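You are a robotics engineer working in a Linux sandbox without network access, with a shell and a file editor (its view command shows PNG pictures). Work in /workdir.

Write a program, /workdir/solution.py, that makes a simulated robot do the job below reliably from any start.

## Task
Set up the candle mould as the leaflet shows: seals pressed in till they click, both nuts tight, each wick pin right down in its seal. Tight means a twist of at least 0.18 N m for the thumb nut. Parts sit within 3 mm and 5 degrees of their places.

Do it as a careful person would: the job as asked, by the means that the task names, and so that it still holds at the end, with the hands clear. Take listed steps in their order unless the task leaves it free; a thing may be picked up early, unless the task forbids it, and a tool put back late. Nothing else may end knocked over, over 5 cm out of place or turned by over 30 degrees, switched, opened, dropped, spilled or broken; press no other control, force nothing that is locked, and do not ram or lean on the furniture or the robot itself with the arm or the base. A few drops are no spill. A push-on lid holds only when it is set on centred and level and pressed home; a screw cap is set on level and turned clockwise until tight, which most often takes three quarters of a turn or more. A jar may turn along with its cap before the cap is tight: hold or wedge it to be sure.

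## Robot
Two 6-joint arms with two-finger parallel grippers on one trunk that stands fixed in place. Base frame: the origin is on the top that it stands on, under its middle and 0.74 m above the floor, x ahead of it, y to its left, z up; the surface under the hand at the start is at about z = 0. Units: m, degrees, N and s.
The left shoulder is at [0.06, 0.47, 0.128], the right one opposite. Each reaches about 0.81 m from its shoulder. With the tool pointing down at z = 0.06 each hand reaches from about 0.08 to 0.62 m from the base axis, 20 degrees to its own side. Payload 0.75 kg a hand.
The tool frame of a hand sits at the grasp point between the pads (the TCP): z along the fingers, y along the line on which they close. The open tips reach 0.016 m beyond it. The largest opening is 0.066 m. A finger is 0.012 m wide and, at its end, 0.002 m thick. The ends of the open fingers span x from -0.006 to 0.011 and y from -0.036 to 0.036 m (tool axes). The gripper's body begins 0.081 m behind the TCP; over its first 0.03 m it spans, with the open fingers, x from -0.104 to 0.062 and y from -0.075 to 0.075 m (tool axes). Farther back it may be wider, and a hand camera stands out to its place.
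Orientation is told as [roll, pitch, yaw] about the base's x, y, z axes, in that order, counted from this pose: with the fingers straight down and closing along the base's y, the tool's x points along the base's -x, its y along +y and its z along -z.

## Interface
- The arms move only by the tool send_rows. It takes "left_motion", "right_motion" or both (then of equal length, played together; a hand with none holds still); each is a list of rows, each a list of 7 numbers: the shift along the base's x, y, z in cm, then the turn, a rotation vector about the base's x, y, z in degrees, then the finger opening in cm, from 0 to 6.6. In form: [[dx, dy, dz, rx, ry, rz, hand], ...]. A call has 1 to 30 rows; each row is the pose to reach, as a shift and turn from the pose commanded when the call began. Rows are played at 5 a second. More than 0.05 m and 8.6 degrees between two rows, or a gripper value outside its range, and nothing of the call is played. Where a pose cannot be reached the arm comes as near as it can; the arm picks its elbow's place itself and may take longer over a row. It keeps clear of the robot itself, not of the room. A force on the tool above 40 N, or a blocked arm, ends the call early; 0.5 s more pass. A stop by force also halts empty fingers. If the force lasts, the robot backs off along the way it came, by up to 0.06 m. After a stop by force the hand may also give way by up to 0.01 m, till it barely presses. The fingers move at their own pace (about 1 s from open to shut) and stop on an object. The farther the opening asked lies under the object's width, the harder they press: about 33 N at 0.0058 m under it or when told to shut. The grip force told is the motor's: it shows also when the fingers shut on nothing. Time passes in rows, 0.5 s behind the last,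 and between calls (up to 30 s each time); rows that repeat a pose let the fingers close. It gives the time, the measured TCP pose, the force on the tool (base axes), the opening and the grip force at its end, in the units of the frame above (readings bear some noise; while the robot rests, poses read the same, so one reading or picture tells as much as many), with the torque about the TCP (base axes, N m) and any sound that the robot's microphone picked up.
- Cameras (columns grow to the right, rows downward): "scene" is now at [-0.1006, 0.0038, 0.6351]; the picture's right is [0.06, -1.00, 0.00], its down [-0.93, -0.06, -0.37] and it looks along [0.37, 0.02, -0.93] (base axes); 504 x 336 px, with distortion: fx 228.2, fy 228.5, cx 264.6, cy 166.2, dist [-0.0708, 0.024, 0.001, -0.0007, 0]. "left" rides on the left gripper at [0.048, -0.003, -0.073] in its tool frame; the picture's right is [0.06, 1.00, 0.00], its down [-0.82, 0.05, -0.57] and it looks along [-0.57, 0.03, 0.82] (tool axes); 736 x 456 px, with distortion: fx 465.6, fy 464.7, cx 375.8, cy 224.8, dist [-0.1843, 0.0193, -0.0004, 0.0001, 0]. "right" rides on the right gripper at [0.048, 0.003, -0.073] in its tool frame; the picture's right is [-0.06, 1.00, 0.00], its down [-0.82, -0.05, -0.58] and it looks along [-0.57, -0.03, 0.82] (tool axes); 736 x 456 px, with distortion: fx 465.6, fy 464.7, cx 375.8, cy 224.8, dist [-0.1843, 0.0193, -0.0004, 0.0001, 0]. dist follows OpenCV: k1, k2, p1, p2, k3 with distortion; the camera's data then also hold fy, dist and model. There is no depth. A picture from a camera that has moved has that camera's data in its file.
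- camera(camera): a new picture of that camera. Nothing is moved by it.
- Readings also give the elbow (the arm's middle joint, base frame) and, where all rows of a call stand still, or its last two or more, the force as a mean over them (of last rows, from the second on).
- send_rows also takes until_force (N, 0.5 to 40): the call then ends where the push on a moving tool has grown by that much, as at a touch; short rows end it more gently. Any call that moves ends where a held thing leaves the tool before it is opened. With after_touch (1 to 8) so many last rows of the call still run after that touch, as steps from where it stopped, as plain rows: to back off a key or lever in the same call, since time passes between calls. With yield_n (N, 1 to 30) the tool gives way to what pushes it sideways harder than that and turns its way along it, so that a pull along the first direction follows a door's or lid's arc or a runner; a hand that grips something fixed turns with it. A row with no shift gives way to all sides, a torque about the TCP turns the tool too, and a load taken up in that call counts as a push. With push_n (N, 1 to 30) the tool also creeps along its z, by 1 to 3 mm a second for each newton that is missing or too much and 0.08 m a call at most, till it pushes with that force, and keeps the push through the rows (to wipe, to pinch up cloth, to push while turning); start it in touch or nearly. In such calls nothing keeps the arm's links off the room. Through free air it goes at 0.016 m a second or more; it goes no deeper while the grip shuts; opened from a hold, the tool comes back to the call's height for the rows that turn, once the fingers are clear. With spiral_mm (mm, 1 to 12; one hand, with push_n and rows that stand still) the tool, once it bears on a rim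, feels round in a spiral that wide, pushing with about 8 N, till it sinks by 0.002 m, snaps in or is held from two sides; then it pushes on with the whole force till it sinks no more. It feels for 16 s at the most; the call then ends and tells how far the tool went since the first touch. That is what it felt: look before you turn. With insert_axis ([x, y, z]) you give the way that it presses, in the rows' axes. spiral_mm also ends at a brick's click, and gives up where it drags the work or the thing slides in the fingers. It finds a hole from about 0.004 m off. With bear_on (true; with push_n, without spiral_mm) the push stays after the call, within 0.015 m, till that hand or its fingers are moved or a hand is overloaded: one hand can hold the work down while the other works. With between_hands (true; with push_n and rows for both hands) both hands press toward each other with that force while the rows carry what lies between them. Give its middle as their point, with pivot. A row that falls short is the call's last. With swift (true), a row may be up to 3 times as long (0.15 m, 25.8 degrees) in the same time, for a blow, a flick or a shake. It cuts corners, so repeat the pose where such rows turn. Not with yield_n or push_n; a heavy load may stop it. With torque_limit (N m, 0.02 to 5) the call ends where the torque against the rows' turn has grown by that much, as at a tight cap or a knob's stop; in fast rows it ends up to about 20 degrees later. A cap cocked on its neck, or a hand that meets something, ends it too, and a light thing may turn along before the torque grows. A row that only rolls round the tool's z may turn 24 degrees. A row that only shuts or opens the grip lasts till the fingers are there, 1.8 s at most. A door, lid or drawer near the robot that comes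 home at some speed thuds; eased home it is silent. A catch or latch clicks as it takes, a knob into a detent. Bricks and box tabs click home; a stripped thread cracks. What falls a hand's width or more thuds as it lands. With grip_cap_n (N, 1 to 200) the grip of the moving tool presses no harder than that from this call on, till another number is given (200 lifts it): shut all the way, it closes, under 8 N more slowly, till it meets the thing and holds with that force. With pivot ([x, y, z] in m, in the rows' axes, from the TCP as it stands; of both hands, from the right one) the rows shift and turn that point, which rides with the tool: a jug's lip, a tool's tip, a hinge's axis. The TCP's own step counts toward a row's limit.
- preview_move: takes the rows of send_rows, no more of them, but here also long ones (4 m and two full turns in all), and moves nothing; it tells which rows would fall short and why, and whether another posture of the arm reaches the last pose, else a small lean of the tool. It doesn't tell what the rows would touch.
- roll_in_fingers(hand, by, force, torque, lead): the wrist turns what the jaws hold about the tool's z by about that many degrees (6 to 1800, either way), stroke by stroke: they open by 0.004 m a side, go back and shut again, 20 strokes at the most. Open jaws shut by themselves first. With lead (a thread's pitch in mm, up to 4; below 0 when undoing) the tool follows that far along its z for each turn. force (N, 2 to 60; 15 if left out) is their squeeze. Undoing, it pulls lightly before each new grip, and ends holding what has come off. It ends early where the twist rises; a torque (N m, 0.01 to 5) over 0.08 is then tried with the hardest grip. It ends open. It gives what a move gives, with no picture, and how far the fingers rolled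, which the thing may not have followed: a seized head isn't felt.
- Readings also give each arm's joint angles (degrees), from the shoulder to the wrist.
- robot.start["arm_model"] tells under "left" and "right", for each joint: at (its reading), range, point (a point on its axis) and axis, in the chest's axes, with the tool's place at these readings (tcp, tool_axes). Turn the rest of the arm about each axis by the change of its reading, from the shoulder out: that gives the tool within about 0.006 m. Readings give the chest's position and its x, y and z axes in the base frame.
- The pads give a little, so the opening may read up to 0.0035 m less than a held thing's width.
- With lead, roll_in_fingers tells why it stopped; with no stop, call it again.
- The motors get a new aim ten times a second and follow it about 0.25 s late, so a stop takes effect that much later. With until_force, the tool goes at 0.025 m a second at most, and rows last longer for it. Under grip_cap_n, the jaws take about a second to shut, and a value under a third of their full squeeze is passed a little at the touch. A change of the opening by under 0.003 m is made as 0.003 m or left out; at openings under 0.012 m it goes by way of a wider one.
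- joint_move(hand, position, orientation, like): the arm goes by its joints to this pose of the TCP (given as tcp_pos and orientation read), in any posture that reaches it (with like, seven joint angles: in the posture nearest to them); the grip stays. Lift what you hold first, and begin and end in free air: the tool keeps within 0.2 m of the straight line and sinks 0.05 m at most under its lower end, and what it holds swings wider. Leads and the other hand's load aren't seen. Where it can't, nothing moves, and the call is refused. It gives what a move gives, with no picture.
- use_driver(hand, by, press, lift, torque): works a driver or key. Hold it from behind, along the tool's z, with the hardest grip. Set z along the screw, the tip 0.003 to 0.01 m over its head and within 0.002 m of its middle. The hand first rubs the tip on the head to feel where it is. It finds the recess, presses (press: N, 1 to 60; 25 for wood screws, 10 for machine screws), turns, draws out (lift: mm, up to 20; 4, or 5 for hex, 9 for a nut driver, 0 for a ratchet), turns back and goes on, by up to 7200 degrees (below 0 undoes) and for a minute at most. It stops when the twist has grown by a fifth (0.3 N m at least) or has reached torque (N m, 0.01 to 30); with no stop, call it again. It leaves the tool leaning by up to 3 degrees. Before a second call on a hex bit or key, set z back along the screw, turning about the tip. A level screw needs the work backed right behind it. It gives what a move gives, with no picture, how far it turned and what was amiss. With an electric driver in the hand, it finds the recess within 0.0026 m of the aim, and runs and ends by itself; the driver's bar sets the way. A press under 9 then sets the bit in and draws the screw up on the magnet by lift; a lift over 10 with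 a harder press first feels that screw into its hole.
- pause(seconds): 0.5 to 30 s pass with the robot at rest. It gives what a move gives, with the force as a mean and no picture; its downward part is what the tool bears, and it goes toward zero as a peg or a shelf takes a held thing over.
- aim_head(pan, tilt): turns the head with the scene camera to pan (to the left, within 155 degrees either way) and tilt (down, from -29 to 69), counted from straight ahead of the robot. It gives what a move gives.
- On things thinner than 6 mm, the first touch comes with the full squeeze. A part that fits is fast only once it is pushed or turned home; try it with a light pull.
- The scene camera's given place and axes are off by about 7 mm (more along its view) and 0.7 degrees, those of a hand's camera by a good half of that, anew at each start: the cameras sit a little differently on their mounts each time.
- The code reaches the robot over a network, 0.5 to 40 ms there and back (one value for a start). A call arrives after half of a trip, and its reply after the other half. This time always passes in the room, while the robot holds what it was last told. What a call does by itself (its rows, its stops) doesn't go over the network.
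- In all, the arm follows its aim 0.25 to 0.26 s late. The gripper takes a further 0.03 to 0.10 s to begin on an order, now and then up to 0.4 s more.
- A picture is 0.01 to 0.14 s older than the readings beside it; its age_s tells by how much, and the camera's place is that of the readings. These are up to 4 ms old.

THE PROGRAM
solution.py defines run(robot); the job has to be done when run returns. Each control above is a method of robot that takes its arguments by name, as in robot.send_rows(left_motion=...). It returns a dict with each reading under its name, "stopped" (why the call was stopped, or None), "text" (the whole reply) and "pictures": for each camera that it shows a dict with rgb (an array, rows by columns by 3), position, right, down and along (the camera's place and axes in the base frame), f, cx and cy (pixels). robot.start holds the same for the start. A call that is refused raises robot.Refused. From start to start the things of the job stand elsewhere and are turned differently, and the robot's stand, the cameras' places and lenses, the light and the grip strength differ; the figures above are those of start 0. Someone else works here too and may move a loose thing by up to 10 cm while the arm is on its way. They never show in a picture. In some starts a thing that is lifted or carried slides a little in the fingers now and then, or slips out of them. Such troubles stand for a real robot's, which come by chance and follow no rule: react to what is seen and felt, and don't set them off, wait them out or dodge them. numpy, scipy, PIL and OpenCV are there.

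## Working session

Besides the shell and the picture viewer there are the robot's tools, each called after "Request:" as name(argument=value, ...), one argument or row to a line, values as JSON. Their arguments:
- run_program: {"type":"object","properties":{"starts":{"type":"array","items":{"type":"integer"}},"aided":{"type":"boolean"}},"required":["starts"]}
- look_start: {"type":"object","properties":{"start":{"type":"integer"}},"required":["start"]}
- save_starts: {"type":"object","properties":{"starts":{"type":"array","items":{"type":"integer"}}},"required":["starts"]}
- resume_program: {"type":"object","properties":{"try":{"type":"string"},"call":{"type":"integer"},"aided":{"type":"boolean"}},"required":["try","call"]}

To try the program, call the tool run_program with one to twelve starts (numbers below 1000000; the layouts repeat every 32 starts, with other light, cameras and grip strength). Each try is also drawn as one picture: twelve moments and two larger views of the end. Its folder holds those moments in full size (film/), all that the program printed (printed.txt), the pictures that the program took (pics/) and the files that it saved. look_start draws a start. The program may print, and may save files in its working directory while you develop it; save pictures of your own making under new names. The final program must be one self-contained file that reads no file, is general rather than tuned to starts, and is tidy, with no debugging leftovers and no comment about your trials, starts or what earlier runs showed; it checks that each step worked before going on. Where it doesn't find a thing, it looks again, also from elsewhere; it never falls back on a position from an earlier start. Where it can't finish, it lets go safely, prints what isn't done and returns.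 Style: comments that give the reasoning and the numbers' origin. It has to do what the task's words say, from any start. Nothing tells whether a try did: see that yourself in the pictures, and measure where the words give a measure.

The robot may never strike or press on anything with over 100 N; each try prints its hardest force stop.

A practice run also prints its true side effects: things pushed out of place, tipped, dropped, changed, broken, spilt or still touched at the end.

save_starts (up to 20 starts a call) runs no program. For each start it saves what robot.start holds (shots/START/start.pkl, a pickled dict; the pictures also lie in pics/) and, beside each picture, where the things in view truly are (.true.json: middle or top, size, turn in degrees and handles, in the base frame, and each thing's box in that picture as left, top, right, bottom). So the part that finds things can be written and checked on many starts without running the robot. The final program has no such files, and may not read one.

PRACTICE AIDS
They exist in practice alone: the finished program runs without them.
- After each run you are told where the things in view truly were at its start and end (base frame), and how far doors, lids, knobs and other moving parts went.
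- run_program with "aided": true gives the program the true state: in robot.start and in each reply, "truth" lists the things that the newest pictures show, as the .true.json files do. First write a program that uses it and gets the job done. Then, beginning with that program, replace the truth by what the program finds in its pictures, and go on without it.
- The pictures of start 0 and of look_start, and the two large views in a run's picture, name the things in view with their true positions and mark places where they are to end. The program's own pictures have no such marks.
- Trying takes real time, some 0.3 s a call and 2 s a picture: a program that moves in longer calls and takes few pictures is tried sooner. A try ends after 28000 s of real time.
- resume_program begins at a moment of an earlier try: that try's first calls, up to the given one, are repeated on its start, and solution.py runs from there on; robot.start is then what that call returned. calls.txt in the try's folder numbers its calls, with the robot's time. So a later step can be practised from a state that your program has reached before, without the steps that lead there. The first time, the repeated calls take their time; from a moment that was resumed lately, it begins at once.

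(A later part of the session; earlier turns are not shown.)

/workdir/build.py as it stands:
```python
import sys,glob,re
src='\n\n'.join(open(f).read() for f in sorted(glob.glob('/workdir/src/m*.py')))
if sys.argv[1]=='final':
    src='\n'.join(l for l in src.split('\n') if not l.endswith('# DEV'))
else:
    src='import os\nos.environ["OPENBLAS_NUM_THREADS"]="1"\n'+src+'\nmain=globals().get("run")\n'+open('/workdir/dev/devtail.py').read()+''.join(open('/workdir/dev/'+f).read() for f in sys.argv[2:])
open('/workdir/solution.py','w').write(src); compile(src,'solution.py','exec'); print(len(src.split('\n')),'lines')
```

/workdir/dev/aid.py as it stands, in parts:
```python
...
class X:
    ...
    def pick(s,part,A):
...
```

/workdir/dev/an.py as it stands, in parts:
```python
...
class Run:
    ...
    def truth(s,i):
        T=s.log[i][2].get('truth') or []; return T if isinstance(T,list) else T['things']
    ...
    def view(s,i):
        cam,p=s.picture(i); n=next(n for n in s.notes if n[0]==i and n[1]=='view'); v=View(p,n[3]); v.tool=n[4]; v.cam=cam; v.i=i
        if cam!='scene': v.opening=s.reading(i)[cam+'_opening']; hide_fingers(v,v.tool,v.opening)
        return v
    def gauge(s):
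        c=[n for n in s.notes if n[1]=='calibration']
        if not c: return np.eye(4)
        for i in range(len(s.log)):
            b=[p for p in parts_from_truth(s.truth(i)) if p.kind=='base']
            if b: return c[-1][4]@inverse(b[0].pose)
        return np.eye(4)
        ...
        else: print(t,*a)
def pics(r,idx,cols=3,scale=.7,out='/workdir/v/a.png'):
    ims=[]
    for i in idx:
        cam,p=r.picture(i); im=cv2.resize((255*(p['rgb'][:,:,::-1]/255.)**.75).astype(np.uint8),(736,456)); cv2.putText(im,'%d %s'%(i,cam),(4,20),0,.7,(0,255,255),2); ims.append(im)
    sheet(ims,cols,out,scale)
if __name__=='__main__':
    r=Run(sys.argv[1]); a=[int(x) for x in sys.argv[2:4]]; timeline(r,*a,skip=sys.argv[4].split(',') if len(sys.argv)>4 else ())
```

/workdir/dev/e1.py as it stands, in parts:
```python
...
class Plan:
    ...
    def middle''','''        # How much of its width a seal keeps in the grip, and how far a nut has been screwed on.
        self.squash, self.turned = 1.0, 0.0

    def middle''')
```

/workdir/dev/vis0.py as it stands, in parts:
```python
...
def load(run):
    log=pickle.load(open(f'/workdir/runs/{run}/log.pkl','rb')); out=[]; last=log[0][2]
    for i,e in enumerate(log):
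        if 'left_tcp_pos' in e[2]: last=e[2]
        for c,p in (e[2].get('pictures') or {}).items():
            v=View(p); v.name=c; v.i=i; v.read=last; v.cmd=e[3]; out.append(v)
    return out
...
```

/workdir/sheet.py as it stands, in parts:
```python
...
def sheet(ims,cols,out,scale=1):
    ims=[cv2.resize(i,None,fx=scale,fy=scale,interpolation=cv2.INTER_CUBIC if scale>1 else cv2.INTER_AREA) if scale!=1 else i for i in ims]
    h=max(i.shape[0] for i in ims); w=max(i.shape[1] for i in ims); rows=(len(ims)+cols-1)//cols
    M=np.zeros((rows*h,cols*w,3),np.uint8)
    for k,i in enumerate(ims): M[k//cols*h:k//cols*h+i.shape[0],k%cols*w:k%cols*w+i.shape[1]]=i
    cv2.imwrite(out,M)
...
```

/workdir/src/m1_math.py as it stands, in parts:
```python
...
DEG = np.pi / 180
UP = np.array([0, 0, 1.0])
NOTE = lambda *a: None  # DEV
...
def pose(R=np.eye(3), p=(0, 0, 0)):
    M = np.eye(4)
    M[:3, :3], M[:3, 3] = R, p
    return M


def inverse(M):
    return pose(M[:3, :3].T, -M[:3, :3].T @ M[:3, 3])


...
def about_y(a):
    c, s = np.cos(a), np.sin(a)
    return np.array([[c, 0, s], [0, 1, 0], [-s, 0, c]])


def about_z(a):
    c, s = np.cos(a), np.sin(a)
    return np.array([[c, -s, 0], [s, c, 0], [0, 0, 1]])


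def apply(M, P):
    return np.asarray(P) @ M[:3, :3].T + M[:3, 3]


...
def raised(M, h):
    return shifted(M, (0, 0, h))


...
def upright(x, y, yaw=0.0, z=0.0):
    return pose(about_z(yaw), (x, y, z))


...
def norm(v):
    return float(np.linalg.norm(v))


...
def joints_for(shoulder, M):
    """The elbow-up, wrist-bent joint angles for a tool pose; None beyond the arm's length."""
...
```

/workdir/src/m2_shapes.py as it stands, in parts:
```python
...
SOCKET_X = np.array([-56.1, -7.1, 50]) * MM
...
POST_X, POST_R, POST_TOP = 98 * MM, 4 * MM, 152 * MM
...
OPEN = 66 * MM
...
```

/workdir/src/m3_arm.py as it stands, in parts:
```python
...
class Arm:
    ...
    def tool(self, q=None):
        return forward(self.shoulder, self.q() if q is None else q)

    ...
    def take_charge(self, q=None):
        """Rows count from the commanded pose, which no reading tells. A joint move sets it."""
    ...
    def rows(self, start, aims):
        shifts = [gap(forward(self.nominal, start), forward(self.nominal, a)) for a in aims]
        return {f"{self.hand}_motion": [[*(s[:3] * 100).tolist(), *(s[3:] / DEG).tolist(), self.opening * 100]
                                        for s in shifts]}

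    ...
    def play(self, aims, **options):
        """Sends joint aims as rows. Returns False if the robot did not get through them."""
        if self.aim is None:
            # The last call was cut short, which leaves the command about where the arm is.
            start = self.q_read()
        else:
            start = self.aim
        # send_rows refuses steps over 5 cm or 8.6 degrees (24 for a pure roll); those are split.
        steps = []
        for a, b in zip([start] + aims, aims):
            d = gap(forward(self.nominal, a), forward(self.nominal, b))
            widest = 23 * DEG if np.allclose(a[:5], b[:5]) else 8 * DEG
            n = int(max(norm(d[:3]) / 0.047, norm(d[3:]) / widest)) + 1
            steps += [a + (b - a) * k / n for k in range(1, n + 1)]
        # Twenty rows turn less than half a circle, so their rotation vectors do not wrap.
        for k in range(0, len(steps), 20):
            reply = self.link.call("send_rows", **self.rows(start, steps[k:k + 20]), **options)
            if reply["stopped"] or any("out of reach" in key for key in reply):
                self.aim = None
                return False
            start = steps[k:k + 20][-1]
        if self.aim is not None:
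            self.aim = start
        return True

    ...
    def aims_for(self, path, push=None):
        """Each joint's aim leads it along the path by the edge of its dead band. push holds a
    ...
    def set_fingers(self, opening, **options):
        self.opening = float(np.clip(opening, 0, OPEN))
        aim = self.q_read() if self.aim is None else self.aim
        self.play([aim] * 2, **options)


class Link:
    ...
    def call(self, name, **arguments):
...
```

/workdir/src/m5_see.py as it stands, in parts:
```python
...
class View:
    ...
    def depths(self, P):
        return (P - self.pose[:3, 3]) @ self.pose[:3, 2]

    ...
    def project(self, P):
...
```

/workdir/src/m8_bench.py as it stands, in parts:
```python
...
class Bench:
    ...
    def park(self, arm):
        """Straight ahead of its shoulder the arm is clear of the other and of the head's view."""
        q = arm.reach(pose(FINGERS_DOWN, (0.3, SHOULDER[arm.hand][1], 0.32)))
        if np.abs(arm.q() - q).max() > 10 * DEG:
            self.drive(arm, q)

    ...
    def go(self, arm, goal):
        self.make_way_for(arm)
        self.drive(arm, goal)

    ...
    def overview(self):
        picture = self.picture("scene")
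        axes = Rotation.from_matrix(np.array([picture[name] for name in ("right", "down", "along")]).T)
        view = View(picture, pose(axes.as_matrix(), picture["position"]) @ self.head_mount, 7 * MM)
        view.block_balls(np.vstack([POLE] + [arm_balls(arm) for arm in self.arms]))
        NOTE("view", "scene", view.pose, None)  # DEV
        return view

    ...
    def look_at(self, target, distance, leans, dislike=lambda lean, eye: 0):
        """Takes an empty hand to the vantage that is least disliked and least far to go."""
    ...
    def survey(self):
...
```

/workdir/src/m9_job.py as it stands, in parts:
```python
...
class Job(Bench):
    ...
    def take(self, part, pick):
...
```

View /workdir/runs/036_start28/film.png

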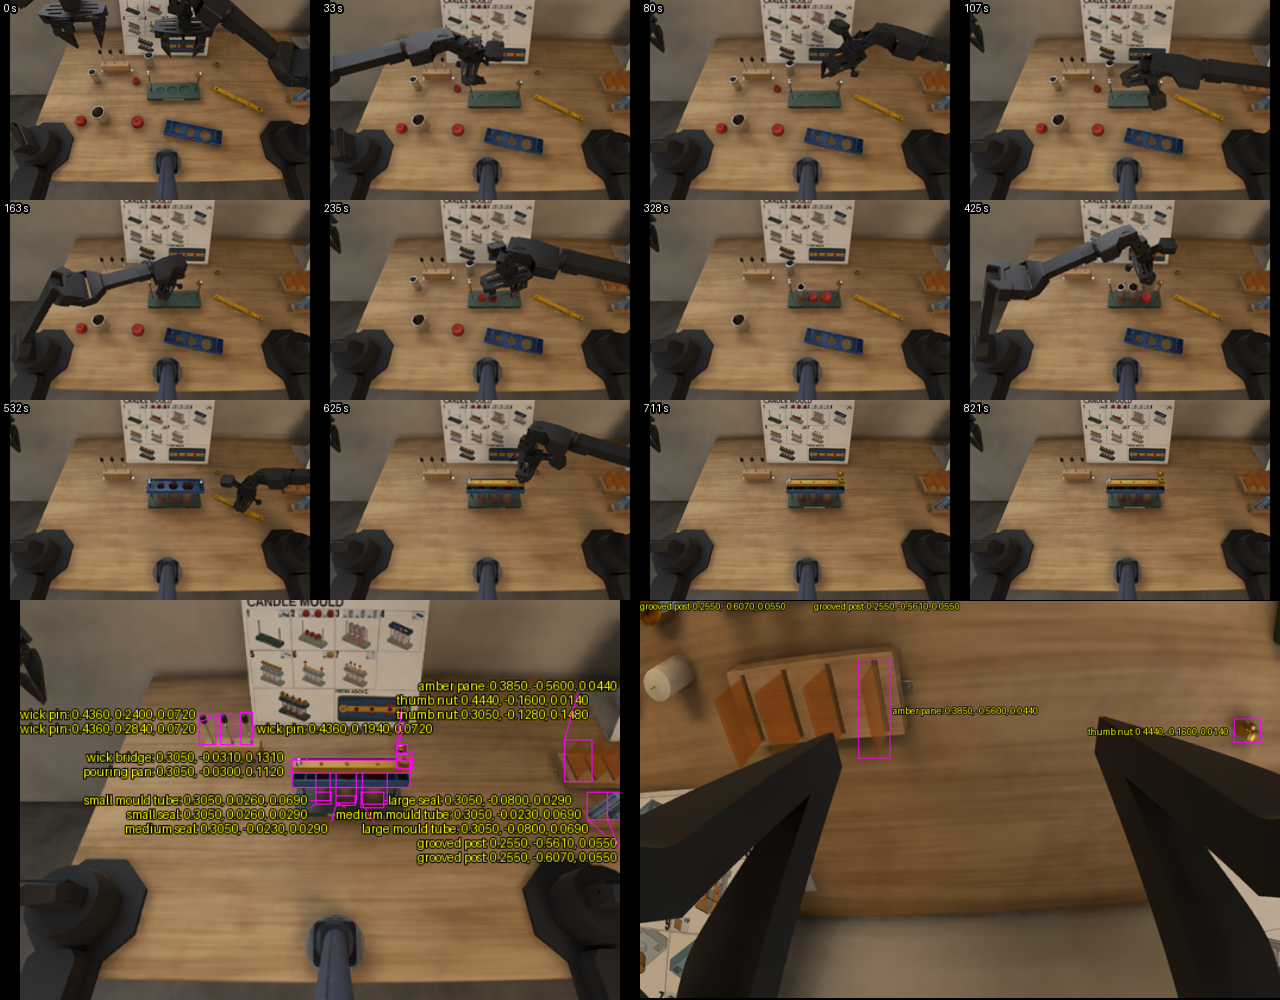

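```bash
cd /workdir/dev; cat aid.py | head -40; cat ds.py | head -40; cat lib.py | head -40; python3 - <<'E'
from an import *
r=Run('036_start28')
for t in r.truth(384): print(t)
print([i for i,c in r.files if i>383])
E
ls x*.py; cat x12.py | head -40
```

```text
DQ={'left':np.radians([-.13,.02,.04,0,-.31,-4.76]),'right':np.radians([.98,.27,-.04,-2.21,-.57,1.81])}
NAMES={'small seal':('seal',0),'medium seal':('seal',1),'large seal':('seal',2),'small mould tube':('tube',0),'medium mould tube':('tube',1),'large mould tube':('tube',2),'pouring pan':('pan',None),'wick bridge':('bridge',None),'thumb nut':('nut',None),'wick pin':('pin',None),'mould base':('base',None)}
def parts_from_truth(things):
    P=[]
    for t in things:
        if t['name'] in NAMES:
            P.append(Part(*NAMES[t['name']],at=upright(*t['centre'][:2],t['yaw']*DEG,t['foot_top_z'][0])))
        if t['name']=='mould leaflet' and t['centre'][1]>-.4:
            P.append(Part('leaflet',at=upright(*t['centre'][:2],t['yaw']*DEG)@pose(about_x(-30*DEG),(0,-.095,0))))
    pins=[t['centre'] for t in things if t['name']=='wick pin' and t['foot_top_z'][0]==.005]
    if len(pins)==3 and not any(p.kind=='base' for p in P):
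        c=np.mean(pins,0); P.append(Part('base',at=upright(round((c[0]-.131-.005)/.05)*.05+.005,round((c[1]-.27-.02)/.05)*.05+.02,-90*DEG)))
    b=[p for p in P if p.kind=='base']
    if b: P.append(Part('block',at=upright(b[0].pose[0,3]+.131,b[0].pose[1,3]+.27,-90*DEG)))
    return P
RISE={'seal':20*MM,'tube':30*MM,'pan':65*MM,'bridge':42*MM,'nut':27*MM,'pin':128*MM}
class X:
    def __init__(s,robot):
        s.link=Link(robot); s.arms={h:Arm(s.link,h) for h in SHOULDER}
        for h,a in s.arms.items(): a.offset=DQ[h]
        s.parts=parts_from_truth(pickle.load(open('/workdir/dev/truth.pkl','rb'))[3]); s.base=s.get('base')
    def get(s,kind,i=0): return [p for p in s.parts if p.kind==kind and p.size in(None,i)][0 if kind in('seal','tube') else i]
    def seat(s,kind,i=0):
        x=SOCKET_X[i] if kind in('seal','tube','pin') else (i*2-1)*POST_X if kind=='nut' else 0
        return s.base.pose@upright(x,0,0,SEAT_Z[kind])
    def room(s,but=None): return Room([p for p in s.parts if p is not but])
    def parkq(s,a): return a.reach(pose(leaning(0,0),(0.3,SHOULDER[a.hand][1],0.32)))
    def go(s,a,q,body,but=None):
        r=s.room(but).route(a,a.q(),q,body); a.travel(r)
    def park(s,a): s.go(a,s.parkq(a),Body(a.opening))
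    def truth(s,name,cam='scene'):
        r=s.link.call('camera',camera=cam)
        for t in r.get('truth',{}) if isinstance(r.get('truth'),list) else r.get('truth',{}).get('things',[]):
            if name in t['name'] and not(name=='wick pin' and t['foot_top_z'][0]==.005): print('   truth',t['name'],t['centre'],'yaw',t['yaw'],'tilt',t['tilt'],t['foot_top_z'],{k:v for k,v in t.items() if k not in('name','centre','yaw','tilt','foot_top_z','size','box')})
    def plan(s,part,goal,hands=('left','right'),relay=False,rise=None,pick=lambda g:True):
        room=s.room(part); best=[]
        for h in hands:
            a=s.arms[h]
            for g in filter(pick,grips_of(part,relay)):
from an import *
import re,os
class FakeLink:
    def note(s,*a): pass
def q_read_of(R,h):
    return joints_for(pose(p=SHOULDER[h]),pose(Rotation.from_euler('xyz',R[h+'_orientation'],degrees=True).as_matrix()@FINGERS_DOWN,R[h+'_tcp_pos']))
def recal(r):
    """calibration of a run with the present base model -> {hand:(offset,shoulder,mount)}, base pose"""
    f=r.dir+'/recal.pkl'; cal=[n for n in r.notes if n[1]=='calibration'][-1]
    if int(r.dir.split('/')[-1][:3])>=25: return dict(zip(SHOULDER,cal[3])),cal[4]
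    if os.path.exists(f): return pickle.load(open(f,'rb'))
    b=Bench.__new__(Bench); b.arms=[Arm(FakeLink(),h) for h in SHOULDER]; b.base=Part('base',None,cal[4]); A={a.hand:a for a in b.arms}
    for a,(o,s,m) in zip(b.arms,cal[3]):
        a.offset,a.shoulder=o,s
        I=[i for i,c in r.files if c==a.hand][:2]
        fit_mount(a,[({**r.log[i][2]['pictures'][a.hand],'rgb':cv2.imread(r.files[i,a.hand])[:,:,::-1].copy()},r.reading(i)[a.hand+'_opening']) for i in I]); a.mount=m
    V=[]
    for n in r.notes:
        if n[1]=='view' and n[2]!='scene' and n[0]<=cal[0]:
            v=r.view(n[0]); v.arm=A[n[2]]; v.q_read=q_read_of(r.reading(n[0]),n[2]); v.pose=v.arm.tool(v.q_read+v.arm.offset)@v.arm.mount; V.append(v)
    b.calibrate_on(V); out={h:(a.offset,a.shoulder,a.mount) for h,a in A.items()},b.base.pose
    pickle.dump(out,open(f,'wb')); return out
def views_of(name,scene=False):
    r=Run(name); cal,B=recal(r); G=None
    for i in range(len(r.log)):
        b=[p for p in parts_from_truth(r.truth(i)) if p.kind=='base']
        if b: G=B@inverse(b[0].pose); break
    for n in r.notes:
        if n[1]!='view' or n[2]=='scene': continue
        i=n[0]; v=r.view(i); o,s,m=cal[n[2]]; v.tool=forward(s,q_read_of(r.reading(i),n[2])+o); v.pose=v.tool@m; v.run=name
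        T=[t for t in r.truth(i) if t['name'] in NAMES]; P=parts_from_truth(T)[:len(T)]
        for p,t in zip(P,T):
            p.tilt=t['tilt']; p.pose[2,3]=t['centre'][2]-p.height/2 if p.pose[2,3]>.006 else p.pose[2,3]
            p.pose=G@p.pose; p.held=norm(apply(p.pose,(0,0,p.height-.01))-v.tool[:3,3])<.03 and v.opening<.06 and p.pose[2,3]>.02 and p.kind!='base'
            if not p.held and p.kind!='base' and abs(p.pose[2,3]-SEAT_Z[p.kind])<2*MM: p.placed=True; p.pose[2,3]=SEAT_Z[p.kind]
        yield v,P
def shape_fit(items,subs,iters=4):
    """items: (view, part, others, sigma). subs: {name:(text in edges_of, value in it)}"""
    src=open('/workdir/src/m5_see.py').read(); src=src[src.index('def edges_of'):src.index('def carried')]
    D={}
import glob,sys,json,pickle
sys.path.insert(0,'/workdir')
for f in sorted(glob.glob('/workdir/src/m*.py')): exec(compile(open(f).read(),f,'exec'))
np.set_printoptions(linewidth=200,suppress=True,precision=2)
from sheet import sheet
{'name': 'small mould tube', 'centre': [0.305, 0.026, 0.069], 'size': [0.032, 0.032, 0.075], 'yaw': 146.0, 'tilt': 0, 'foot_top_z': [0.031, 0.106]}
{'name': 'medium mould tube', 'centre': [0.305, -0.023, 0.069], 'size': [0.04, 0.04, 0.075], 'yaw': -33.0, 'tilt': 0, 'foot_top_z': [0.031, 0.106]}
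{'name': 'large mould tube', 'centre': [0.305, -0.08, 0.069], 'size': [0.048, 0.048, 0.075], 'yaw': -53.0, 'tilt': 0, 'foot_top_z': [0.031, 0.106]}
{'name': 'pouring pan', 'centre': [0.305, -0.03, 0.112], 'size': [0.222, 0.058, 0.022], 'yaw': -90.0, 'tilt': 0, 'foot_top_z': [0.101, 0.123]}
{'name': 'wick bridge', 'centre': [0.305, -0.031, 0.131], 'size': [0.222, 0.018, 0.016], 'yaw': -90.0, 'tilt': 0, 'foot_top_z': [0.123, 0.139]}
{'name': 'wick pin', 'centre': [0.436, 0.284, 0.072], 'size': [0.014, 0.014, 0.133], 'yaw': -90.0, 'tilt': 1, 'foot_top_z': [0.005, 0.138]}
{'name': 'wick pin', 'centre': [0.436, 0.24, 0.072], 'size': [0.014, 0.014, 0.133], 'yaw': -90.0, 'tilt': 1, 'foot_top_z': [0.005, 0.138]}
{'name': 'wick pin', 'centre': [0.436, 0.194, 0.072], 'size': [0.014, 0.014, 0.133], 'yaw': -90.0, 'tilt': 1, 'foot_top_z': [0.005, 0.138]}
{'name': 'small seal', 'centre': [0.305, 0.026, 0.029], 'size': [0.034, 0.034, 0.027], 'yaw': 32.0, 'tilt': 0, 'foot_top_z': [0.015, 0.042]}
{'name': 'medium seal', 'centre': [0.305, -0.023, 0.029], 'size': [0.042, 0.042, 0.027], 'yaw': -175.0, 'tilt': 0, 'foot_top_z': [0.015, 0.042]}
{'name': 'large seal', 'centre': [0.305, -0.08, 0.029], 'size': [0.05, 0.05, 0.027], 'yaw': -70.0, 'tilt': 0, 'foot_top_z': [0.015, 0.042]}
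{'name': 'thumb nut', 'centre': [0.305, -0.128, 0.148], 'size': [0.028, 0.028, 0.016], 'yaw': 73.0, 'tilt': 0, 'foot_top_z': [0.14, 0.156]}
{'name': 'thumb nut', 'centre': [0.444, -0.16, 0.014], 'size': [0.028, 0.028, 0.016], 'yaw': -104.0, 'tilt': 90, 'foot_top_z': [0.0, 0.028]}
{'name': 'mould base', 'centre': [0.305, -0.03, 0.076], 'size': [0.23, 0.08, 0.152], 'yaw': -90.0, 'tilt': 0, 'foot_top_z': [0.0, 0.152]}
{'name': 'mould leaflet', 'centre': [0.625, 0.001, 0.133], 'size': [0.42, 0.193, 0.265], 'yaw': -91.0, 'tilt': 0, 'foot_top_z': [0.0, 0.265]}
[387, 396, 403, 405, 407, 409, 420, 422, 424, 426, 389, 391, 400, 412, 414, 416]
x1.py
x10.py
x11.py
x12.py
x13.py
x14.py
x2.py
x3.py
x4.py
x5.py
x6.py
x7.py
x8.py
x9.py

def main(robot):
    job=restore(robot)
    for a in job.arms: a.take_charge()
    job.step('nut')
    nuts=[p for p in job.kit if p.kind=='nut']
    for n in nuts+nuts: job.tighten(n)
    job.step('pin')
    job.clear_hands()
```

```bash
cd /workdir; cp -r src src_old8; cat > dev/x15.py <<'E'

def main(robot):
    job=Job(robot); job.survey()
    rng=np.random.default_rng(int(abs(job.kit[0].pose[0,3])*1e6))
    def truths(part):
        T=job.link.latest.get('truth') or []; T=T if isinstance(T,list) else T['things']
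        key={'seal':part.name,'tube':part.name.replace('tube','mould tube'),'nut':'thumb nut','pin':'wick pin','pan':'pouring pan','bridge':'wick bridge'}[part.kind]
        others=[p for p in job.kit if p.kind==part.kind and p is not part and p.size==part.size]
        T=[t for t in T if t['name']==key]
        return [t for t in T if all(norm(p.middle()[:2]-t['centre'][:2])>.012 for p in others)]
    order=[job.kit[i] for i in (0,3,8,1,4,10,9,2,5,11,7,12)]
    for part in order:
        try:
            x=SOCKET_X[part.size] if part.r else {'nut':POST_X*(1 if part.pose[1,3]<job.base.pose[1,3] else -1),'pin':SOCKET_X[1]}.get(part.kind,0)
            plan=job.plan(part,x); job.take(part,plan.pick); arm=plan.pick.arm
            q=joints_for(arm.shoulder,raised(plan.place.part_pose@arm.grasp,plan.place.rise))
            info={}
            def drop(path):
                path=path[:28]; aims=arm.aims_for(path); rows=arm.rows(arm.aim,aims); R=rows[arm.hand+'_motion']
                k=int(rng.uniform(0.05,0.65)*len(R))
                for r in R[k:]: r[6]=arm.grip.wide*100
                info['at']=(arm.tool(path[k])@inverse(arm.grasp))[:3,3]; info['k']=(k,len(R))
                arm.opening=arm.grip.wide
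                rep=job.link.call('send_rows',**rows); arm.aim=None; arm.take_charge()
            arm.move=drop
            try: job.go(arm,q)
            finally: del arm.move
            arm.load,part.held,part.squash=None,False,1.0; part.pose=upright(0.8,0.8)
            job.link.call('pause',seconds=3)
            for a in job.arms: job.park(a)
            job.overview(); T=truths(part)
            if not T:
                job.look_at(info['at']*(1,1,0),0.36,range(-55,6,10),lambda lean,eye:abs(lean+30)/15); T=truths(part)
            print('DROP',part.name,'lean',plan.pick.grip.lean,info['k'],info['at']*1000,[(t['centre'],t['tilt'],t['yaw']) for t in T])
            if not T: continue
            t=T[0]; c=np.array(t['centre']); part.pose=pose(about_z(t['yaw']*DEG)@about_y(t['tilt']*DEG),c)@pose(p=-part.height/2*UP)
            NOTE('dropped',part.name,t)
            if t['tilt']>10 and c[0]>0.05 and c[2]>0:
                job.look_at(c*(1,1,0)+np.r_[rng.uniform(-.06,.06,2),0],0.36,range(-55,6,10),lambda lean,eye:abs(lean+30)/15)
                job.look_at(c,0.2,range(-45,26,10),lambda lean,eye,l=rng.uniform(-45,25):abs(lean-l)/15)
        except Trouble as e:
            print('trouble',part.name,e)
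            for a in job.arms:
                if a.load:
                    a.set_fingers(OPEN); a.load.held=False; a.load.pose=upright(.8,.8); a.load=None
            if part.pose is None: part.pose=upright(.8,.8)
E
python3 build.py dev x15.py
```

```text
2362 lines
```

Request:
run_program(
  starts=[1,3,6,10,13,20],
  aided=true,
)

```text
start 1: the program ran to its end; ended at 493 s after 243 calls; force stops 0; side effects: none; picture: runs/037_start1/film.png
truly, at the start (base frame, m): small mould tube middle [0.199, -0.081, 0.038], turned -69.0 degrees; medium mould tube middle [0.421, 0.368, 0.038], turned 117.0 degrees; large mould tube middle [0.246, 0.378, 0.038], turned 168.0 degrees; pouring pan middle [0.094, -0.236, 0.011], turned 21.0 degrees; wick bridge middle [0.3, -0.361, 0.008], turned -104.0 degrees; wick pin middle [0.436, 0.285, 0.072], turned -90.0 degrees; wick pin middle [0.436, 0.24, 0.072], turned -90.0 degrees; wick pin middle [0.436, 0.195, 0.072], turned -90.0 degrees; small seal middle [0.151, 0.151, 0.014], turned 31.0 degrees; medium seal middle [0.256, 0.213, 0.014], turned -136.0 degrees; large seal middle [0.465, 0.077, 0.014], turned 20.0 degrees; thumb nut middle [0.415, -0.085, 0.008], turned 163.0 degrees; thumb nut middle [0.498, -0.328, 0.008], turned 39.0 degrees; mould base middle [0.305, -0.03, 0.076], turned -90.0 degrees; mould leaflet middle [0.619, -0.033, 0.133], turned -91.0 degrees; grooved post middle [0.255, -0.561, 0.055], turned 90.0 degrees
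truly, at the end (base frame, m): small mould tube middle [0.208, -0.068, 0.038], turned -72.0 degrees; medium mould tube middle [0.37, 0.285, 0.038], turned 106.0 degrees; large mould tube middle [0.236, 0.377, 0.038], turned 168.0 degrees; pouring pan middle [0.094, -0.236, 0.011], turned 21.0 degrees; wick bridge middle [0.307, -0.361, 0.008], turned -108.0 degrees; wick pin middle [0.414, 0.161, 0.005], turned -160.0 degrees; wick pin middle [0.341, 0.198, 0.005], turned -127.0 degrees; wick pin middle [0.395, 0.098, 0.012], turned -42.0 degrees; small seal middle [0.202, 0.091, 0.014], turned 67.0 degrees; medium seal middle [0.172, 0.256, 0.014], turned -136.0 degrees; large seal middle [0.436, 0.032, 0.014], turned 22.0 degrees; thumb nut middle [0.395, -0.107, 0.008], turned 160.0 degrees; thumb nut middle [0.528, -0.306, 0.008], turned -145.0 degrees; mould base middle [0.305, -0.03, 0.076], turned -90.0 degrees; grooved post middle [0.255, -0.561, 0.055], turned 90.0 degrees; grooved post middle [0.255, -0.607, 0.055], turned 90.0 degrees
  [62] heard thud
DROP small seal lean -20 (6, 27) [222.14  65.07 118.43] [([0.202, 0.091, 0.014], 0, 67.0)]
DROP small tube lean 20 (1, 5) [241.06 -36.24  55.09] [([0.208, -0.068, 0.038], 0, -72.0)]
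  [89] heard thud
DROP nut lean 0 (3, 9) [ 390.74 -113.72  159.68] [([0.395, -0.107, 0.008], 0, 160.0)]
trouble medium seal the medium seal was not where it had been seen
DROP medium tube lean 10 (6, 20) [361.76 248.32  98.33] [([0.37, 0.285, 0.038], 0, 106.0)]
  [126] heard thud, thud
DROP pin lean -60 (7, 15) [401.71 198.52 136.8 ] [([0.413, 0.161, 0.005], 87, -160.0)]
DROP nut lean 0 (1, 13) [ 485.3  -283.54   69.44] [([0.528, -0.306, 0.008], 180, -145.0)]
DROP large seal lean 20 (4, 10) [412.19   6.26  61.4 ] [([0.436, 0.032, 0.014], 0, 22.0)]
DROP large tube lean 20 (1, 28) [210.45 380.02  67.54] [([0.236, 0.377, 0.038], 0, 168.0)]
DROP pin lean -65 (12, 28) [359.12 143.86  61.2 ] [([0.395, 0.097, 0.012], 95, -41.0)]
DROP bridge lean 0 (1, 15) [ 316.32 -355.45   87.03] [([0.307, -0.361, 0.008], 0, -108.0)]
  [235] heard thud, thud
DROP pin lean -60 (14, 28) [443.96  89.76  82.59] [([0.341, 0.198, 0.005], 87, -127.0)]
real 634 cpu 53 calls 244

start 3: the program ran to its end; ended at 589 s after 256 calls; force stops 0; side effects: none; picture: runs/037_start3/film.png
truly, at the start (base frame, m): small mould tube middle [0.186, -0.037, 0.038], turned 42.0 degrees; medium mould tube middle [0.362, 0.322, 0.038], turned -71.0 degrees; large mould tube middle [0.504, 0.338, 0.038], turned -180.0 degrees; pouring pan middle [0.093, -0.201, 0.011], turned -63.0 degrees; wick bridge middle [0.332, -0.279, 0.008], turned -75.0 degrees; wick pin middle [0.436, 0.284, 0.072], turned -90.0 degrees; wick pin middle [0.436, 0.24, 0.072], turned -90.0 degrees; wick pin middle [0.436, 0.194, 0.072], turned -90.0 degrees; small seal middle [0.366, 0.173, 0.014], turned -88.0 degrees; medium seal middle [0.278, 0.397, 0.014], turned 4.0 degrees; large seal middle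 [0.257, 0.154, 0.014], turned 137.0 degrees; thumb nut middle [0.432, -0.175, 0.008], turned 72.0 degrees; thumb nut middle [0.407, -0.365, 0.008], turned -162.0 degrees; mould base middle [0.305, -0.03, 0.076], turned -90.0 degrees; mould leaflet middle [0.604, 0.032, 0.133], turned -89.0 degrees
truly, at the end (base frame, m): small mould tube middle [0.188, -0.037, 0.038], turned 36.0 degrees; medium mould tube middle [0.376, 0.384, 0.02], turned -10.0 degrees; large mould tube middle [0.502, 0.339, 0.038], turned -179.0 degrees; pouring pan middle [0.093, -0.201, 0.011], turned -63.0 degrees; wick bridge middle [0.332, -0.279, 0.008], turned -75.0 degrees; wick pin middle [0.434, 0.285, 0.072], turned -112.0 degrees; wick pin middle [0.436, 0.24, 0.072], turned -90.0 degrees; wick pin middle [0.459, 0.051, 0.005], turned 175.0 degrees; small seal middle [0.312, 0.221, 0.017], turned 11.0 degrees; medium seal middle [0.394, 0.282, 0.02], turned 45.0 degrees; large seal middle [0.217, 0.117, 0.014], turned -124.0 degrees; thumb nut middle [0.341, -0.169, 0.008], turned 77.0 degrees; thumb nut middle [0.336, -0.158, 0.024], turned -133.0 degrees; mould base middle [0.305, -0.03, 0.076], turned -90.0 degrees; mould leaflet middle [0.604, 0.032, 0.133], turned -89.0 degrees
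DROP small seal lean 30 (6, 19) [379.81 121.7  146.95] [([0.312, 0.221, 0.017], 94, 11.0)]
DROP small tube lean -10 (1, 12) [208.26 -32.64  47.17] [([0.188, -0.037, 0.038], 0, 36.0)]
  [116] heard thud
DROP nut lean 0 (4, 11) [ 329.16 -173.72  163.05] [([0.341, -0.169, 0.008], 0, 76.0)]
  [132] heard thud, thud
DROP medium seal lean 0 (9, 22) [368.3  252.72 179.42] [([0.394, 0.282, 0.02], 96, 45.0)]
DROP medium tube lean 10 (4, 16) [376.73 271.63  97.41] [([0.376, 0.384, 0.02], 90, -10.0)]
trouble pin no grip gets the pin to its seat
  [171] heard thud
DROP nut lean 0 (7, 12) [ 321.89 -139.63  196.83] [([0.336, -0.158, 0.024], 4, -133.0)]
  [184] heard thud
DROP large seal lean 20 (4, 15) [213.68 137.99 115.63] [([0.217, 0.117, 0.014], 180, -124.0)]
DROP large tube lean 20 (0, 17) [506.5  337.76  52.54] [([0.502, 0.339, 0.038], 0, -179.0)]
DROP pin lean -60 (1, 14) [426.78 284.39  68.16] [([0.434, 0.285, 0.072], 1, -112.0)]
trouble bridge the bridge needs another grip
  [247] heard thud
DROP pin lean -65 (11, 28) [360.56 142.1   61.68] [([0.459, 0.051, 0.005], 87, 175.0)]
real 785 cpu 134 calls 257

start 6: the program ran to its end; ended at 450 s after 234 calls; force stops 0; side effects: none; picture: runs/037_start6/film.png
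truly, at the start (base frame, m): small mould tube middle [0.2, 0.126, 0.038], turned -82.0 degrees; medium mould tube middle [0.361, 0.348, 0.038], turned 1.0 degrees; large mould tube middle [0.289, 0.305, 0.038], turned -176.0 degrees; pouring pan middle [0.428, -0.055, 0.011], turned 96.0 degrees; wick bridge middle [0.275, -0.308, 0.008], turned -89.0 degrees; wick pin middle [0.436, 0.285, 0.072], turned -90.0 degrees; wick pin middle [0.436, 0.24, 0.072], turned -90.0 degrees; wick pin middle [0.436, 0.195, 0.072], turned -90.0 degrees; small seal middle [0.168, 0.193, 0.014], turned 128.0 degrees; medium seal middle [0.218, 0.397, 0.014], turned 105.0 degrees; large seal middle [0.353, 0.165, 0.014], turned -53.0 degrees; thumb nut middle [0.351, -0.274, 0.008], turned -27.0 degrees; thumb nut middle [0.412, -0.275, 0.008], turned 171.0 degrees; mould base middle [0.305, -0.03, 0.076], turned -90.0 degrees; mould leaflet middle [0.595, -0.023, 0.133], turned -92.0 degrees
truly, at the end (base frame, m): small mould tube middle [0.21, 0.109, 0.038], turned -82.0 degrees; medium mould tube middle [0.287, 0.184, 0.02], turned -70.0 degrees; large mould tube middle [0.305, 0.294, 0.038], turned -171.0 degrees; pouring pan middle [0.428, -0.055, 0.011], turned 96.0 degrees; wick bridge middle [0.319, -0.242, 0.02], turned -91.0 degrees; wick pin middle [0.435, 0.286, 0.072], turned -103.0 degrees; wick pin middle [0.434, 0.241, 0.072], turned -49.0 degrees; wick pin middle [0.381, 0.204, 0.033], turned 45.0 degrees; small seal middle [0.234, -0.165, 0.014], turned 90.0 degrees; medium seal middle [0.268, 0.362, 0.014], turned 87.0 degrees; large seal middle [0.349, 0.166, 0.014], turned -53.0 degrees; thumb nut middle [0.351, -0.278, 0.008], turned -32.0 degrees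; thumb nut middle [0.411, -0.266, 0.008], turned 161.0 degrees; mould base middle [0.305, -0.03, 0.076], turned -90.0 degrees; grooved post middle [0.255, -0.561, 0.055], turned 90.0 degrees; amber pane middle [0.385, -0.56, 0.044], turned 0.0 degrees
  [67] heard thud
DROP small seal lean -10 (6, 24) [221.82  72.29 154.26] [([0.234, -0.165, 0.014], 0, 90.0)]
DROP small tube lean -10 (1, 8) [215.18  89.92  61.53] [([0.21, 0.109, 0.038], 0, -82.0)]
DROP nut lean 0 (1, 11) [ 395.43 -233.37   78.88] [([0.411, -0.266, 0.008], 0, 161.0)]
DROP medium seal lean -20 (6, 28) [264.22 367.94 104.89] [([0.268, 0.362, 0.014], 0, 87.0)]
DROP medium tube lean 10 (5, 16) [308.17 157.68 104.84] [([0.284, 0.192, 0.02], 90, -70.0)]
trouble pin no grip gets the pin to its seat
  [146] stopped in row 9 (right hand): the held thing left the tool; the commanded pose is now the measured one
trouble nut the right arm was stopped
DROP large seal lean 20 (3, 19) [349.38 164.48 105.51] [([0.349, 0.166, 0.014], 0, -53.0)]
  [175] heard thud
DROP large tube lean 20 (4, 16) [300.22 287.45 121.76] [([0.305, 0.294, 0.038], 0, -171.0)]
DROP pin lean -60 (1, 14) [419.96 287.8   69.42] [([0.435, 0.286, 0.072], 1, -103.0)]
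DROP bridge lean 0 (7, 15) [ 310.21 -220.92  189.81] [([0.319, -0.242, 0.02], 90, -91.0)]
DROP pin lean -65 (10, 28) [353.4  153.59  61.53] [([0.381, 0.204, 0.033], 61, 45.0)]
real 580 cpu 61 calls 235

start 10: the program ran to its end; ended at 535 s after 264 calls; force stops 0; side effects: none; picture: runs/037_start10/film.png
truly, at the start (base frame, m): small mould tube middle [0.325, 0.203, 0.038], turned 152.0 degrees; medium mould tube middle [0.538, 0.23, 0.038], turned 60.0 degrees; large mould tube middle [0.389, 0.343, 0.038], turned 44.0 degrees; pouring pan middle [0.1, -0.214, 0.011], turned 111.0 degrees; wick bridge middle [0.355, -0.297, 0.008], turned -82.0 degrees; wick pin middle [0.436, 0.284, 0.072], turned -90.0 degrees; wick pin middle [0.436, 0.24, 0.072], turned -90.0 degrees; wick pin middle [0.436, 0.194, 0.072], turned -90.0 degrees; small seal middle [0.13, 0.213, 0.014], turned 91.0 degrees; medium seal middle [0.17, 0.321, 0.014], turned 173.0 degrees; large seal middle [0.108, -0.026, 0.014], turned -67.0 degrees; thumb nut middle [0.453, -0.209, 0.008], turned -176.0 degrees; thumb nut middle [0.426, -0.304, 0.008], turned 68.0 degrees; mould base middle [0.305, -0.03, 0.076], turned -90.0 degrees; mould leaflet middle [0.59, -0.07, 0.133], turned -90.0 degrees
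truly, at the end (base frame, m): small mould tube middle [0.274, 0.153, 0.038], turned 117.0 degrees; medium mould tube middle [0.482, 0.167, 0.02], turned -26.0 degrees; large mould tube middle [0.386, 0.22, 0.038], turned 29.0 degrees; pouring pan middle [0.1, -0.214, 0.011], turned 111.0 degrees; wick bridge middle [0.267, -0.324, 0.008], turned -85.0 degrees; wick pin middle [0.332, 0.201, 0.005], turned -23.0 degrees; wick pin middle [0.443, 0.085, 0.005], turned -162.0 degrees; wick pin middle [0.436, 0.194, 0.072], turned -84.0 degrees; small seal middle [0.292, 0.219, 0.017], turned 83.0 degrees; medium seal middle [0.228, 0.116, 0.014], turned -124.0 degrees; large seal middle [0.186, -0.046, 0.014], turned -11.0 degrees; thumb nut middle [0.397, -0.135, 0.008], turned -13.0 degrees; thumb nut middle [0.419, -0.266, 0.008], turned 76.0 degrees; grooved post middle [0.255, -0.561, 0.055], turned 90.0 degrees; amber pane middle [0.385, -0.56, 0.044], turned 0.0 degrees; grooved post middle [0.255, -0.607, 0.055], turned 90.0 degrees
DROP small seal lean -10 (3, 21) [189.63 114.56  98.86] [([0.292, 0.219, 0.017], 93, 83.0)]
DROP small tube lean -10 (6, 16) [265.21 142.76  80.85] [([0.274, 0.153, 0.038], 0, 117.0)]
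  [102] heard thud
DROP nut lean 0 (5, 10) [ 316.24 -132.63  193.68] [([0.397, -0.135, 0.008], 180, -13.0)]
  [121] heard thud
DROP medium seal lean -10 (13, 25) [224.38 111.8  124.96] [([0.228, 0.116, 0.014], 0, -124.0)]
DROP medium tube lean 10 (8, 13) [412.95  54.51  78.45] [([0.482, 0.167, 0.02], 90, -26.0)]
  [157] heard thud, thud, thud
DROP pin lean -60 (6, 14) [400.8  192.75 109.5 ] [([0.332, 0.201, 0.005], 87, -23.0)]
DROP nut lean 0 (2, 11) [ 398.16 -230.54   99.5 ] [([0.419, -0.266, 0.008], 0, 76.0)]
DROP large seal lean -30 (8, 19) [192.57 -60.14  48.3 ] [([0.186, -0.046, 0.014], 0, -11.0)]
  [207] heard thud
DROP large tube lean 20 (7, 16) [386.15 180.29 100.6 ] [([0.386, 0.22, 0.038], 0, 29.0)]
  [226] heard thud
DROP pin lean -60 (8, 15) [386.09 150.14 137.03] [([0.443, 0.085, 0.005], 87, -162.0)]
trouble bridge the bridge was not where it had been seen
DROP pin lean -60 (1, 9) [431.95 174.75  64.59] [([0.436, 0.194, 0.072], 1, -84.0)]
real 716 cpu 78 calls 265

start 13: the program ran to its end; ended at 590 s after 277 calls; force stops 0; side effects: mould nut was dropped, not set down; mould bridge was dropped, not set down; mould seal large was dropped, not set down; picture: runs/037_start13/film.png
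truly, at the start (base frame, m): small mould tube middle [0.152, 0.054, 0.038], turned -121.0 degrees; medium mould tube middle [0.21, 0.119, 0.038], turned -154.0 degrees; large mould tube middle [0.114, 0.238, 0.038], turned -69.0 degrees; pouring pan middle [0.111, -0.202, 0.011], turned 120.0 degrees; wick bridge middle [0.319, -0.309, 0.008], turned -114.0 degrees; wick pin middle [0.436, 0.285, 0.072], turned -90.0 degrees; wick pin middle [0.436, 0.24, 0.072], turned -90.0 degrees; wick pin middle [0.436, 0.195, 0.072], turned -90.0 degrees; small seal middle [0.405, 0.099, 0.014], turned -86.0 degrees; medium seal middle [0.368, 0.306, 0.014], turned 61.0 degrees; large seal middle [0.361, 0.162, 0.014], turned 81.0 degrees; thumb nut middle [0.395, -0.027, 0.008], turned -110.0 degrees; thumb nut middle [0.414, -0.17, 0.008], turned -169.0 degrees; mould base middle [0.305, -0.03, 0.076], turned -90.0 degrees; mould leaflet middle [0.589, 0.052, 0.133], turned -91.0 degrees
truly, at the end (base frame, m): small mould tube middle [0.28, 0.049, 0.036], turned 88.0 degrees; medium mould tube middle [0.146, 0.113, 0.02], turned -88.0 degrees; large mould tube middle [0.176, 0.008, 0.024], turned -26.0 degrees; pouring pan middle [0.111, -0.202, 0.011], turned 120.0 degrees; wick bridge middle [0.383, -0.123, 0.008], turned -112.0 degrees; wick pin middle [0.435, 0.284, 0.072], turned -104.0 degrees; wick pin middle [0.436, 0.24, 0.072], turned -28.0 degrees; wick pin middle [0.417, 0.138, 0.005], turned -47.0 degrees; small seal middle [0.407, 0.095, 0.014], turned -92.0 degrees; medium seal middle [0.246, 0.116, 0.014], turned 34.0 degrees; large seal middle [0.371, 0.141, 0.014], turned 74.0 degrees; thumb nut middle [0.219, 0.082, 0.014], turned 106.0 degrees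; thumb nut middle [0.392, -0.163, 0.008], turned -172.0 degrees; grooved post middle [0.255, -0.561, 0.055], turned 90.0 degrees; amber pane middle [0.385, -0.56, 0.044], turned 0.0 degrees; grooved post middle [0.255, -0.607, 0.055], turned 90.0 degrees
DROP small seal lean 20 (1, 28) [403.93  98.78  74.67] [([0.405, 0.097, 0.014], 0, -94.0)]
DROP small tube lean -10 (9, 18) [220.57  25.2   73.97] [([0.28, 0.049, 0.036], 90, 88.0)]
  [107] heard thud
DROP nut lean 0 (3, 9) [ 369.42 -169.32  159.14] [([0.385, -0.163, 0.008], 0, -171.0)]
DROP medium seal lean 20 (7, 19) [363.25  79.21 132.1 ] [([0.245, 0.115, 0.014], 0, 34.0)]
DROP medium tube lean 10 (2, 9) [220.97  67.18  71.21] [([0.146, 0.113, 0.02], 90, -88.0)]
  [161] heard thud
DROP pin lean -60 (16, 28) [431.16  71.66 127.27] [([0.421, 0.142, 0.005], 87, 129.0)]
DROP nut lean 10 (9, 15) [201.82 129.28  93.33] [([0.218, 0.086, 0.014], 90, 106.0)]
  [198] heard thud
DROP large seal lean 20 (4, 24) [362.39 147.22 131.97] [([0.371, 0.141, 0.014], 0, 74.0)]
DROP large tube lean 20 (6, 12) [239.7   37.75  83.81] [([0.176, 0.008, 0.024], 90, -26.0)]
DROP pin lean -60 (2, 14) [396.98 283.79  83.57] [([0.435, 0.284, 0.072], 2, -104.0)]
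  [251] heard thud
DROP bridge lean 0 (5, 13) [ 356.89 -134.54  145.01] [([0.383, -0.123, 0.008], 180, -112.0)]
DROP pin lean -60 (2, 28) [435.98 232.4  102.16] [([0.436, 0.24, 0.072], 1, -28.0)]
real 736 cpu 81 calls 278

start 20: the program ran to its end; ended at 525 s after 254 calls; force stops 0; side effects: none; picture: runs/037_start20/film.png
truly, at the start (base frame, m): small mould tube middle [0.18, -0.104, 0.038], turned 65.0 degrees; medium mould tube middle [0.517, 0.297, 0.038], turned -65.0 degrees; large mould tube middle [0.127, 0.263, 0.038], turned 81.0 degrees; pouring pan middle [0.174, -0.274, 0.011], turned 103.0 degrees; wick bridge middle [0.317, -0.297, 0.008], turned -66.0 degrees; wick pin middle [0.436, 0.285, 0.072], turned -90.0 degrees; wick pin middle [0.436, 0.24, 0.072], turned -90.0 degrees; wick pin middle [0.436, 0.195, 0.072], turned -90.0 degrees; small seal middle [0.35, 0.294, 0.014], turned -113.0 degrees; medium seal middle [0.239, 0.359, 0.014], turned -125.0 degrees; large seal middle [0.282, 0.197, 0.014], turned 105.0 degrees; thumb nut middle [0.397, -0.059, 0.008], turned -20.0 degrees; thumb nut middle [0.413, -0.317, 0.008], turned -3.0 degrees; mould base middle [0.305, -0.03, 0.076], turned -90.0 degrees; mould leaflet middle [0.587, -0.016, 0.133], turned -86.0 degrees; grooved post middle [0.255, -0.561, 0.055], turned 90.0 degrees
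truly, at the end (base frame, m): small mould tube middle [0.209, -0.067, 0.038], turned 61.0 degrees; medium mould tube middle [0.515, 0.312, 0.038], turned -67.0 degrees; large mould tube middle [0.154, 0.123, 0.024], turned 92.0 degrees; pouring pan middle [0.174, -0.274, 0.011], turned 103.0 degrees; wick bridge middle [0.323, -0.293, 0.008], turned -66.0 degrees; wick pin middle [0.434, 0.285, 0.072], turned -126.0 degrees; wick pin middle [0.4, 0.283, 0.005], turned -180.0 degrees; wick pin middle [0.405, 0.079, 0.005], turned -169.0 degrees; small seal middle [0.245, 0.131, 0.014], turned -82.0 degrees; medium seal middle [0.26, 0.321, 0.014], turned -135.0 degrees; large seal middle [0.192, -0.025, 0.014], turned 169.0 degrees; thumb nut middle [0.391, -0.066, 0.008], turned -25.0 degrees; thumb nut middle [0.335, -0.189, 0.008], turned -25.0 degrees; mould base middle [0.305, -0.03, 0.076], turned -90.0 degrees; mould leaflet middle [0.587, -0.016, 0.133], turned -86.0 degrees; grooved post middle [0.255, -0.561, 0.055], turned 90.0 degrees
  [62] heard thud
DROP small seal lean 30 (8, 17) [251.62 117.12 165.03] [([0.244, 0.131, 0.014], 0, -82.0)]
DROP small tube lean 20 (2, 6) [239.61 -32.07  58.81] [([0.21, -0.064, 0.038], 0, 60.0)]
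DROP nut lean 0 (2, 9) [383.   -78.82 126.1 ] [([0.391, -0.066, 0.008], 0, -25.0)]
DROP medium seal lean 0 (2, 18) [278.27 280.95  91.98] [([0.26, 0.321, 0.014], 0, -135.0)]
  [119] stopped in row 5 (left hand): the held thing left the tool; the commanded pose is now the measured one
DROP medium tube lean 10 (9, 16) [449.41 112.61 104.69] [([0.515, 0.312, 0.038], 0, -67.0)]
  [136] heard thud
DROP pin lean -60 (6, 28) [395.54 234.29  86.81] [([0.4, 0.283, 0.005], 87, -180.0)]
  [155] heard thud
DROP nut lean 0 (6, 11) [ 321.69 -135.6   195.01] [([0.335, -0.189, 0.008], 180, -25.0)]
  [173] heard thud
DROP large seal lean 20 (12, 21) [258.03 -25.68 126.06] [([0.192, -0.025, 0.014], 180, 169.0)]
DROP large tube lean 20 (9, 19) [238.26 105.62  80.56] [([0.154, 0.123, 0.024], 90, 92.0)]
DROP pin lean -60 (1, 14) [428.42 286.51  66.04] [([0.434, 0.285, 0.072], 2, -126.0)]
DROP bridge lean 0 (2, 15) [ 325.02 -292.27  126.82] [([0.323, -0.293, 0.008], 0, -66.0)]
DROP pin lean -60 (16, 28) [431.98  52.33 104.09] [([0.405, 0.079, 0.005], 87, -169.0)]
real 700 cpu 80 calls 255
```

```bash
cd /workdir/dev; cat > dr.py <<'E'
from an import *
KEY={'small seal':('seal',0),'medium seal':('seal',1),'large seal':('seal',2),'small tube':('tube',0),'medium tube':('tube',1),'large tube':('tube',2),'nut':('nut',None),'pin':('pin',None),'bridge':('bridge',None)}
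def drops(pattern='037_*'):
    for d in sorted(glob.glob('/workdir/runs/'+pattern)):
        r=Run(d.split('/')[-1]); G=r.gauge(); D=[n for n in r.notes if n[1]=='dropped']
        for n in D:
            t=n[3]
            nxt=[m[0] for m in r.notes if m[1]=='measure' and m[0]>n[0]]+[len(r.log)]
            V=[m[0] for m in r.notes if m[1]=='view' and n[0]<=m[0]<nxt[0]]
            yield r,G,n[2],t,V
if __name__=='__main__':
    ims=[]
    for r,G,name,t,V in drops():
        if t['tilt']<10 or KEY[name][0] not in sys.argv[1].split(','): continue
        for i in V[:3]:
            v=r.view(i); c=apply(G,t['centre']); uv=v.project(c); half=int(v.focal[0]*{'pin':.085,'tube':.06,'bridge':.12,'seal':.04,'nut':.03}[KEY[name][0]]/v.depths(c))
            im=cv2.getRectSubPix(np.ascontiguousarray(v.rgb[:,:,::-1]),(2*half,2*half),tuple(map(float,uv))); im=cv2.resize((255*(im/255.)**.75).astype(np.uint8),(210,210),interpolation=cv2.INTER_CUBIC)
            cv2.putText(im,'%s %d t%d y%d'%(r.dir[-2:],i,t['tilt'],t['yaw']),(2,12),0,.4,(0,255,255),1); ims.append(im)
        ims+=[np.zeros((210,210,3),np.uint8)]*(-len(ims)%3)
    sheet(ims,6,'/workdir/v/a.png',1)
E
python3 dr.py tube; cp ../v/a.png ../v/b.png; python3 dr.py seal,nut;  cp ../v/a.png ../v/c.png; python3 dr.py pin
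```

```text
(no output)
```

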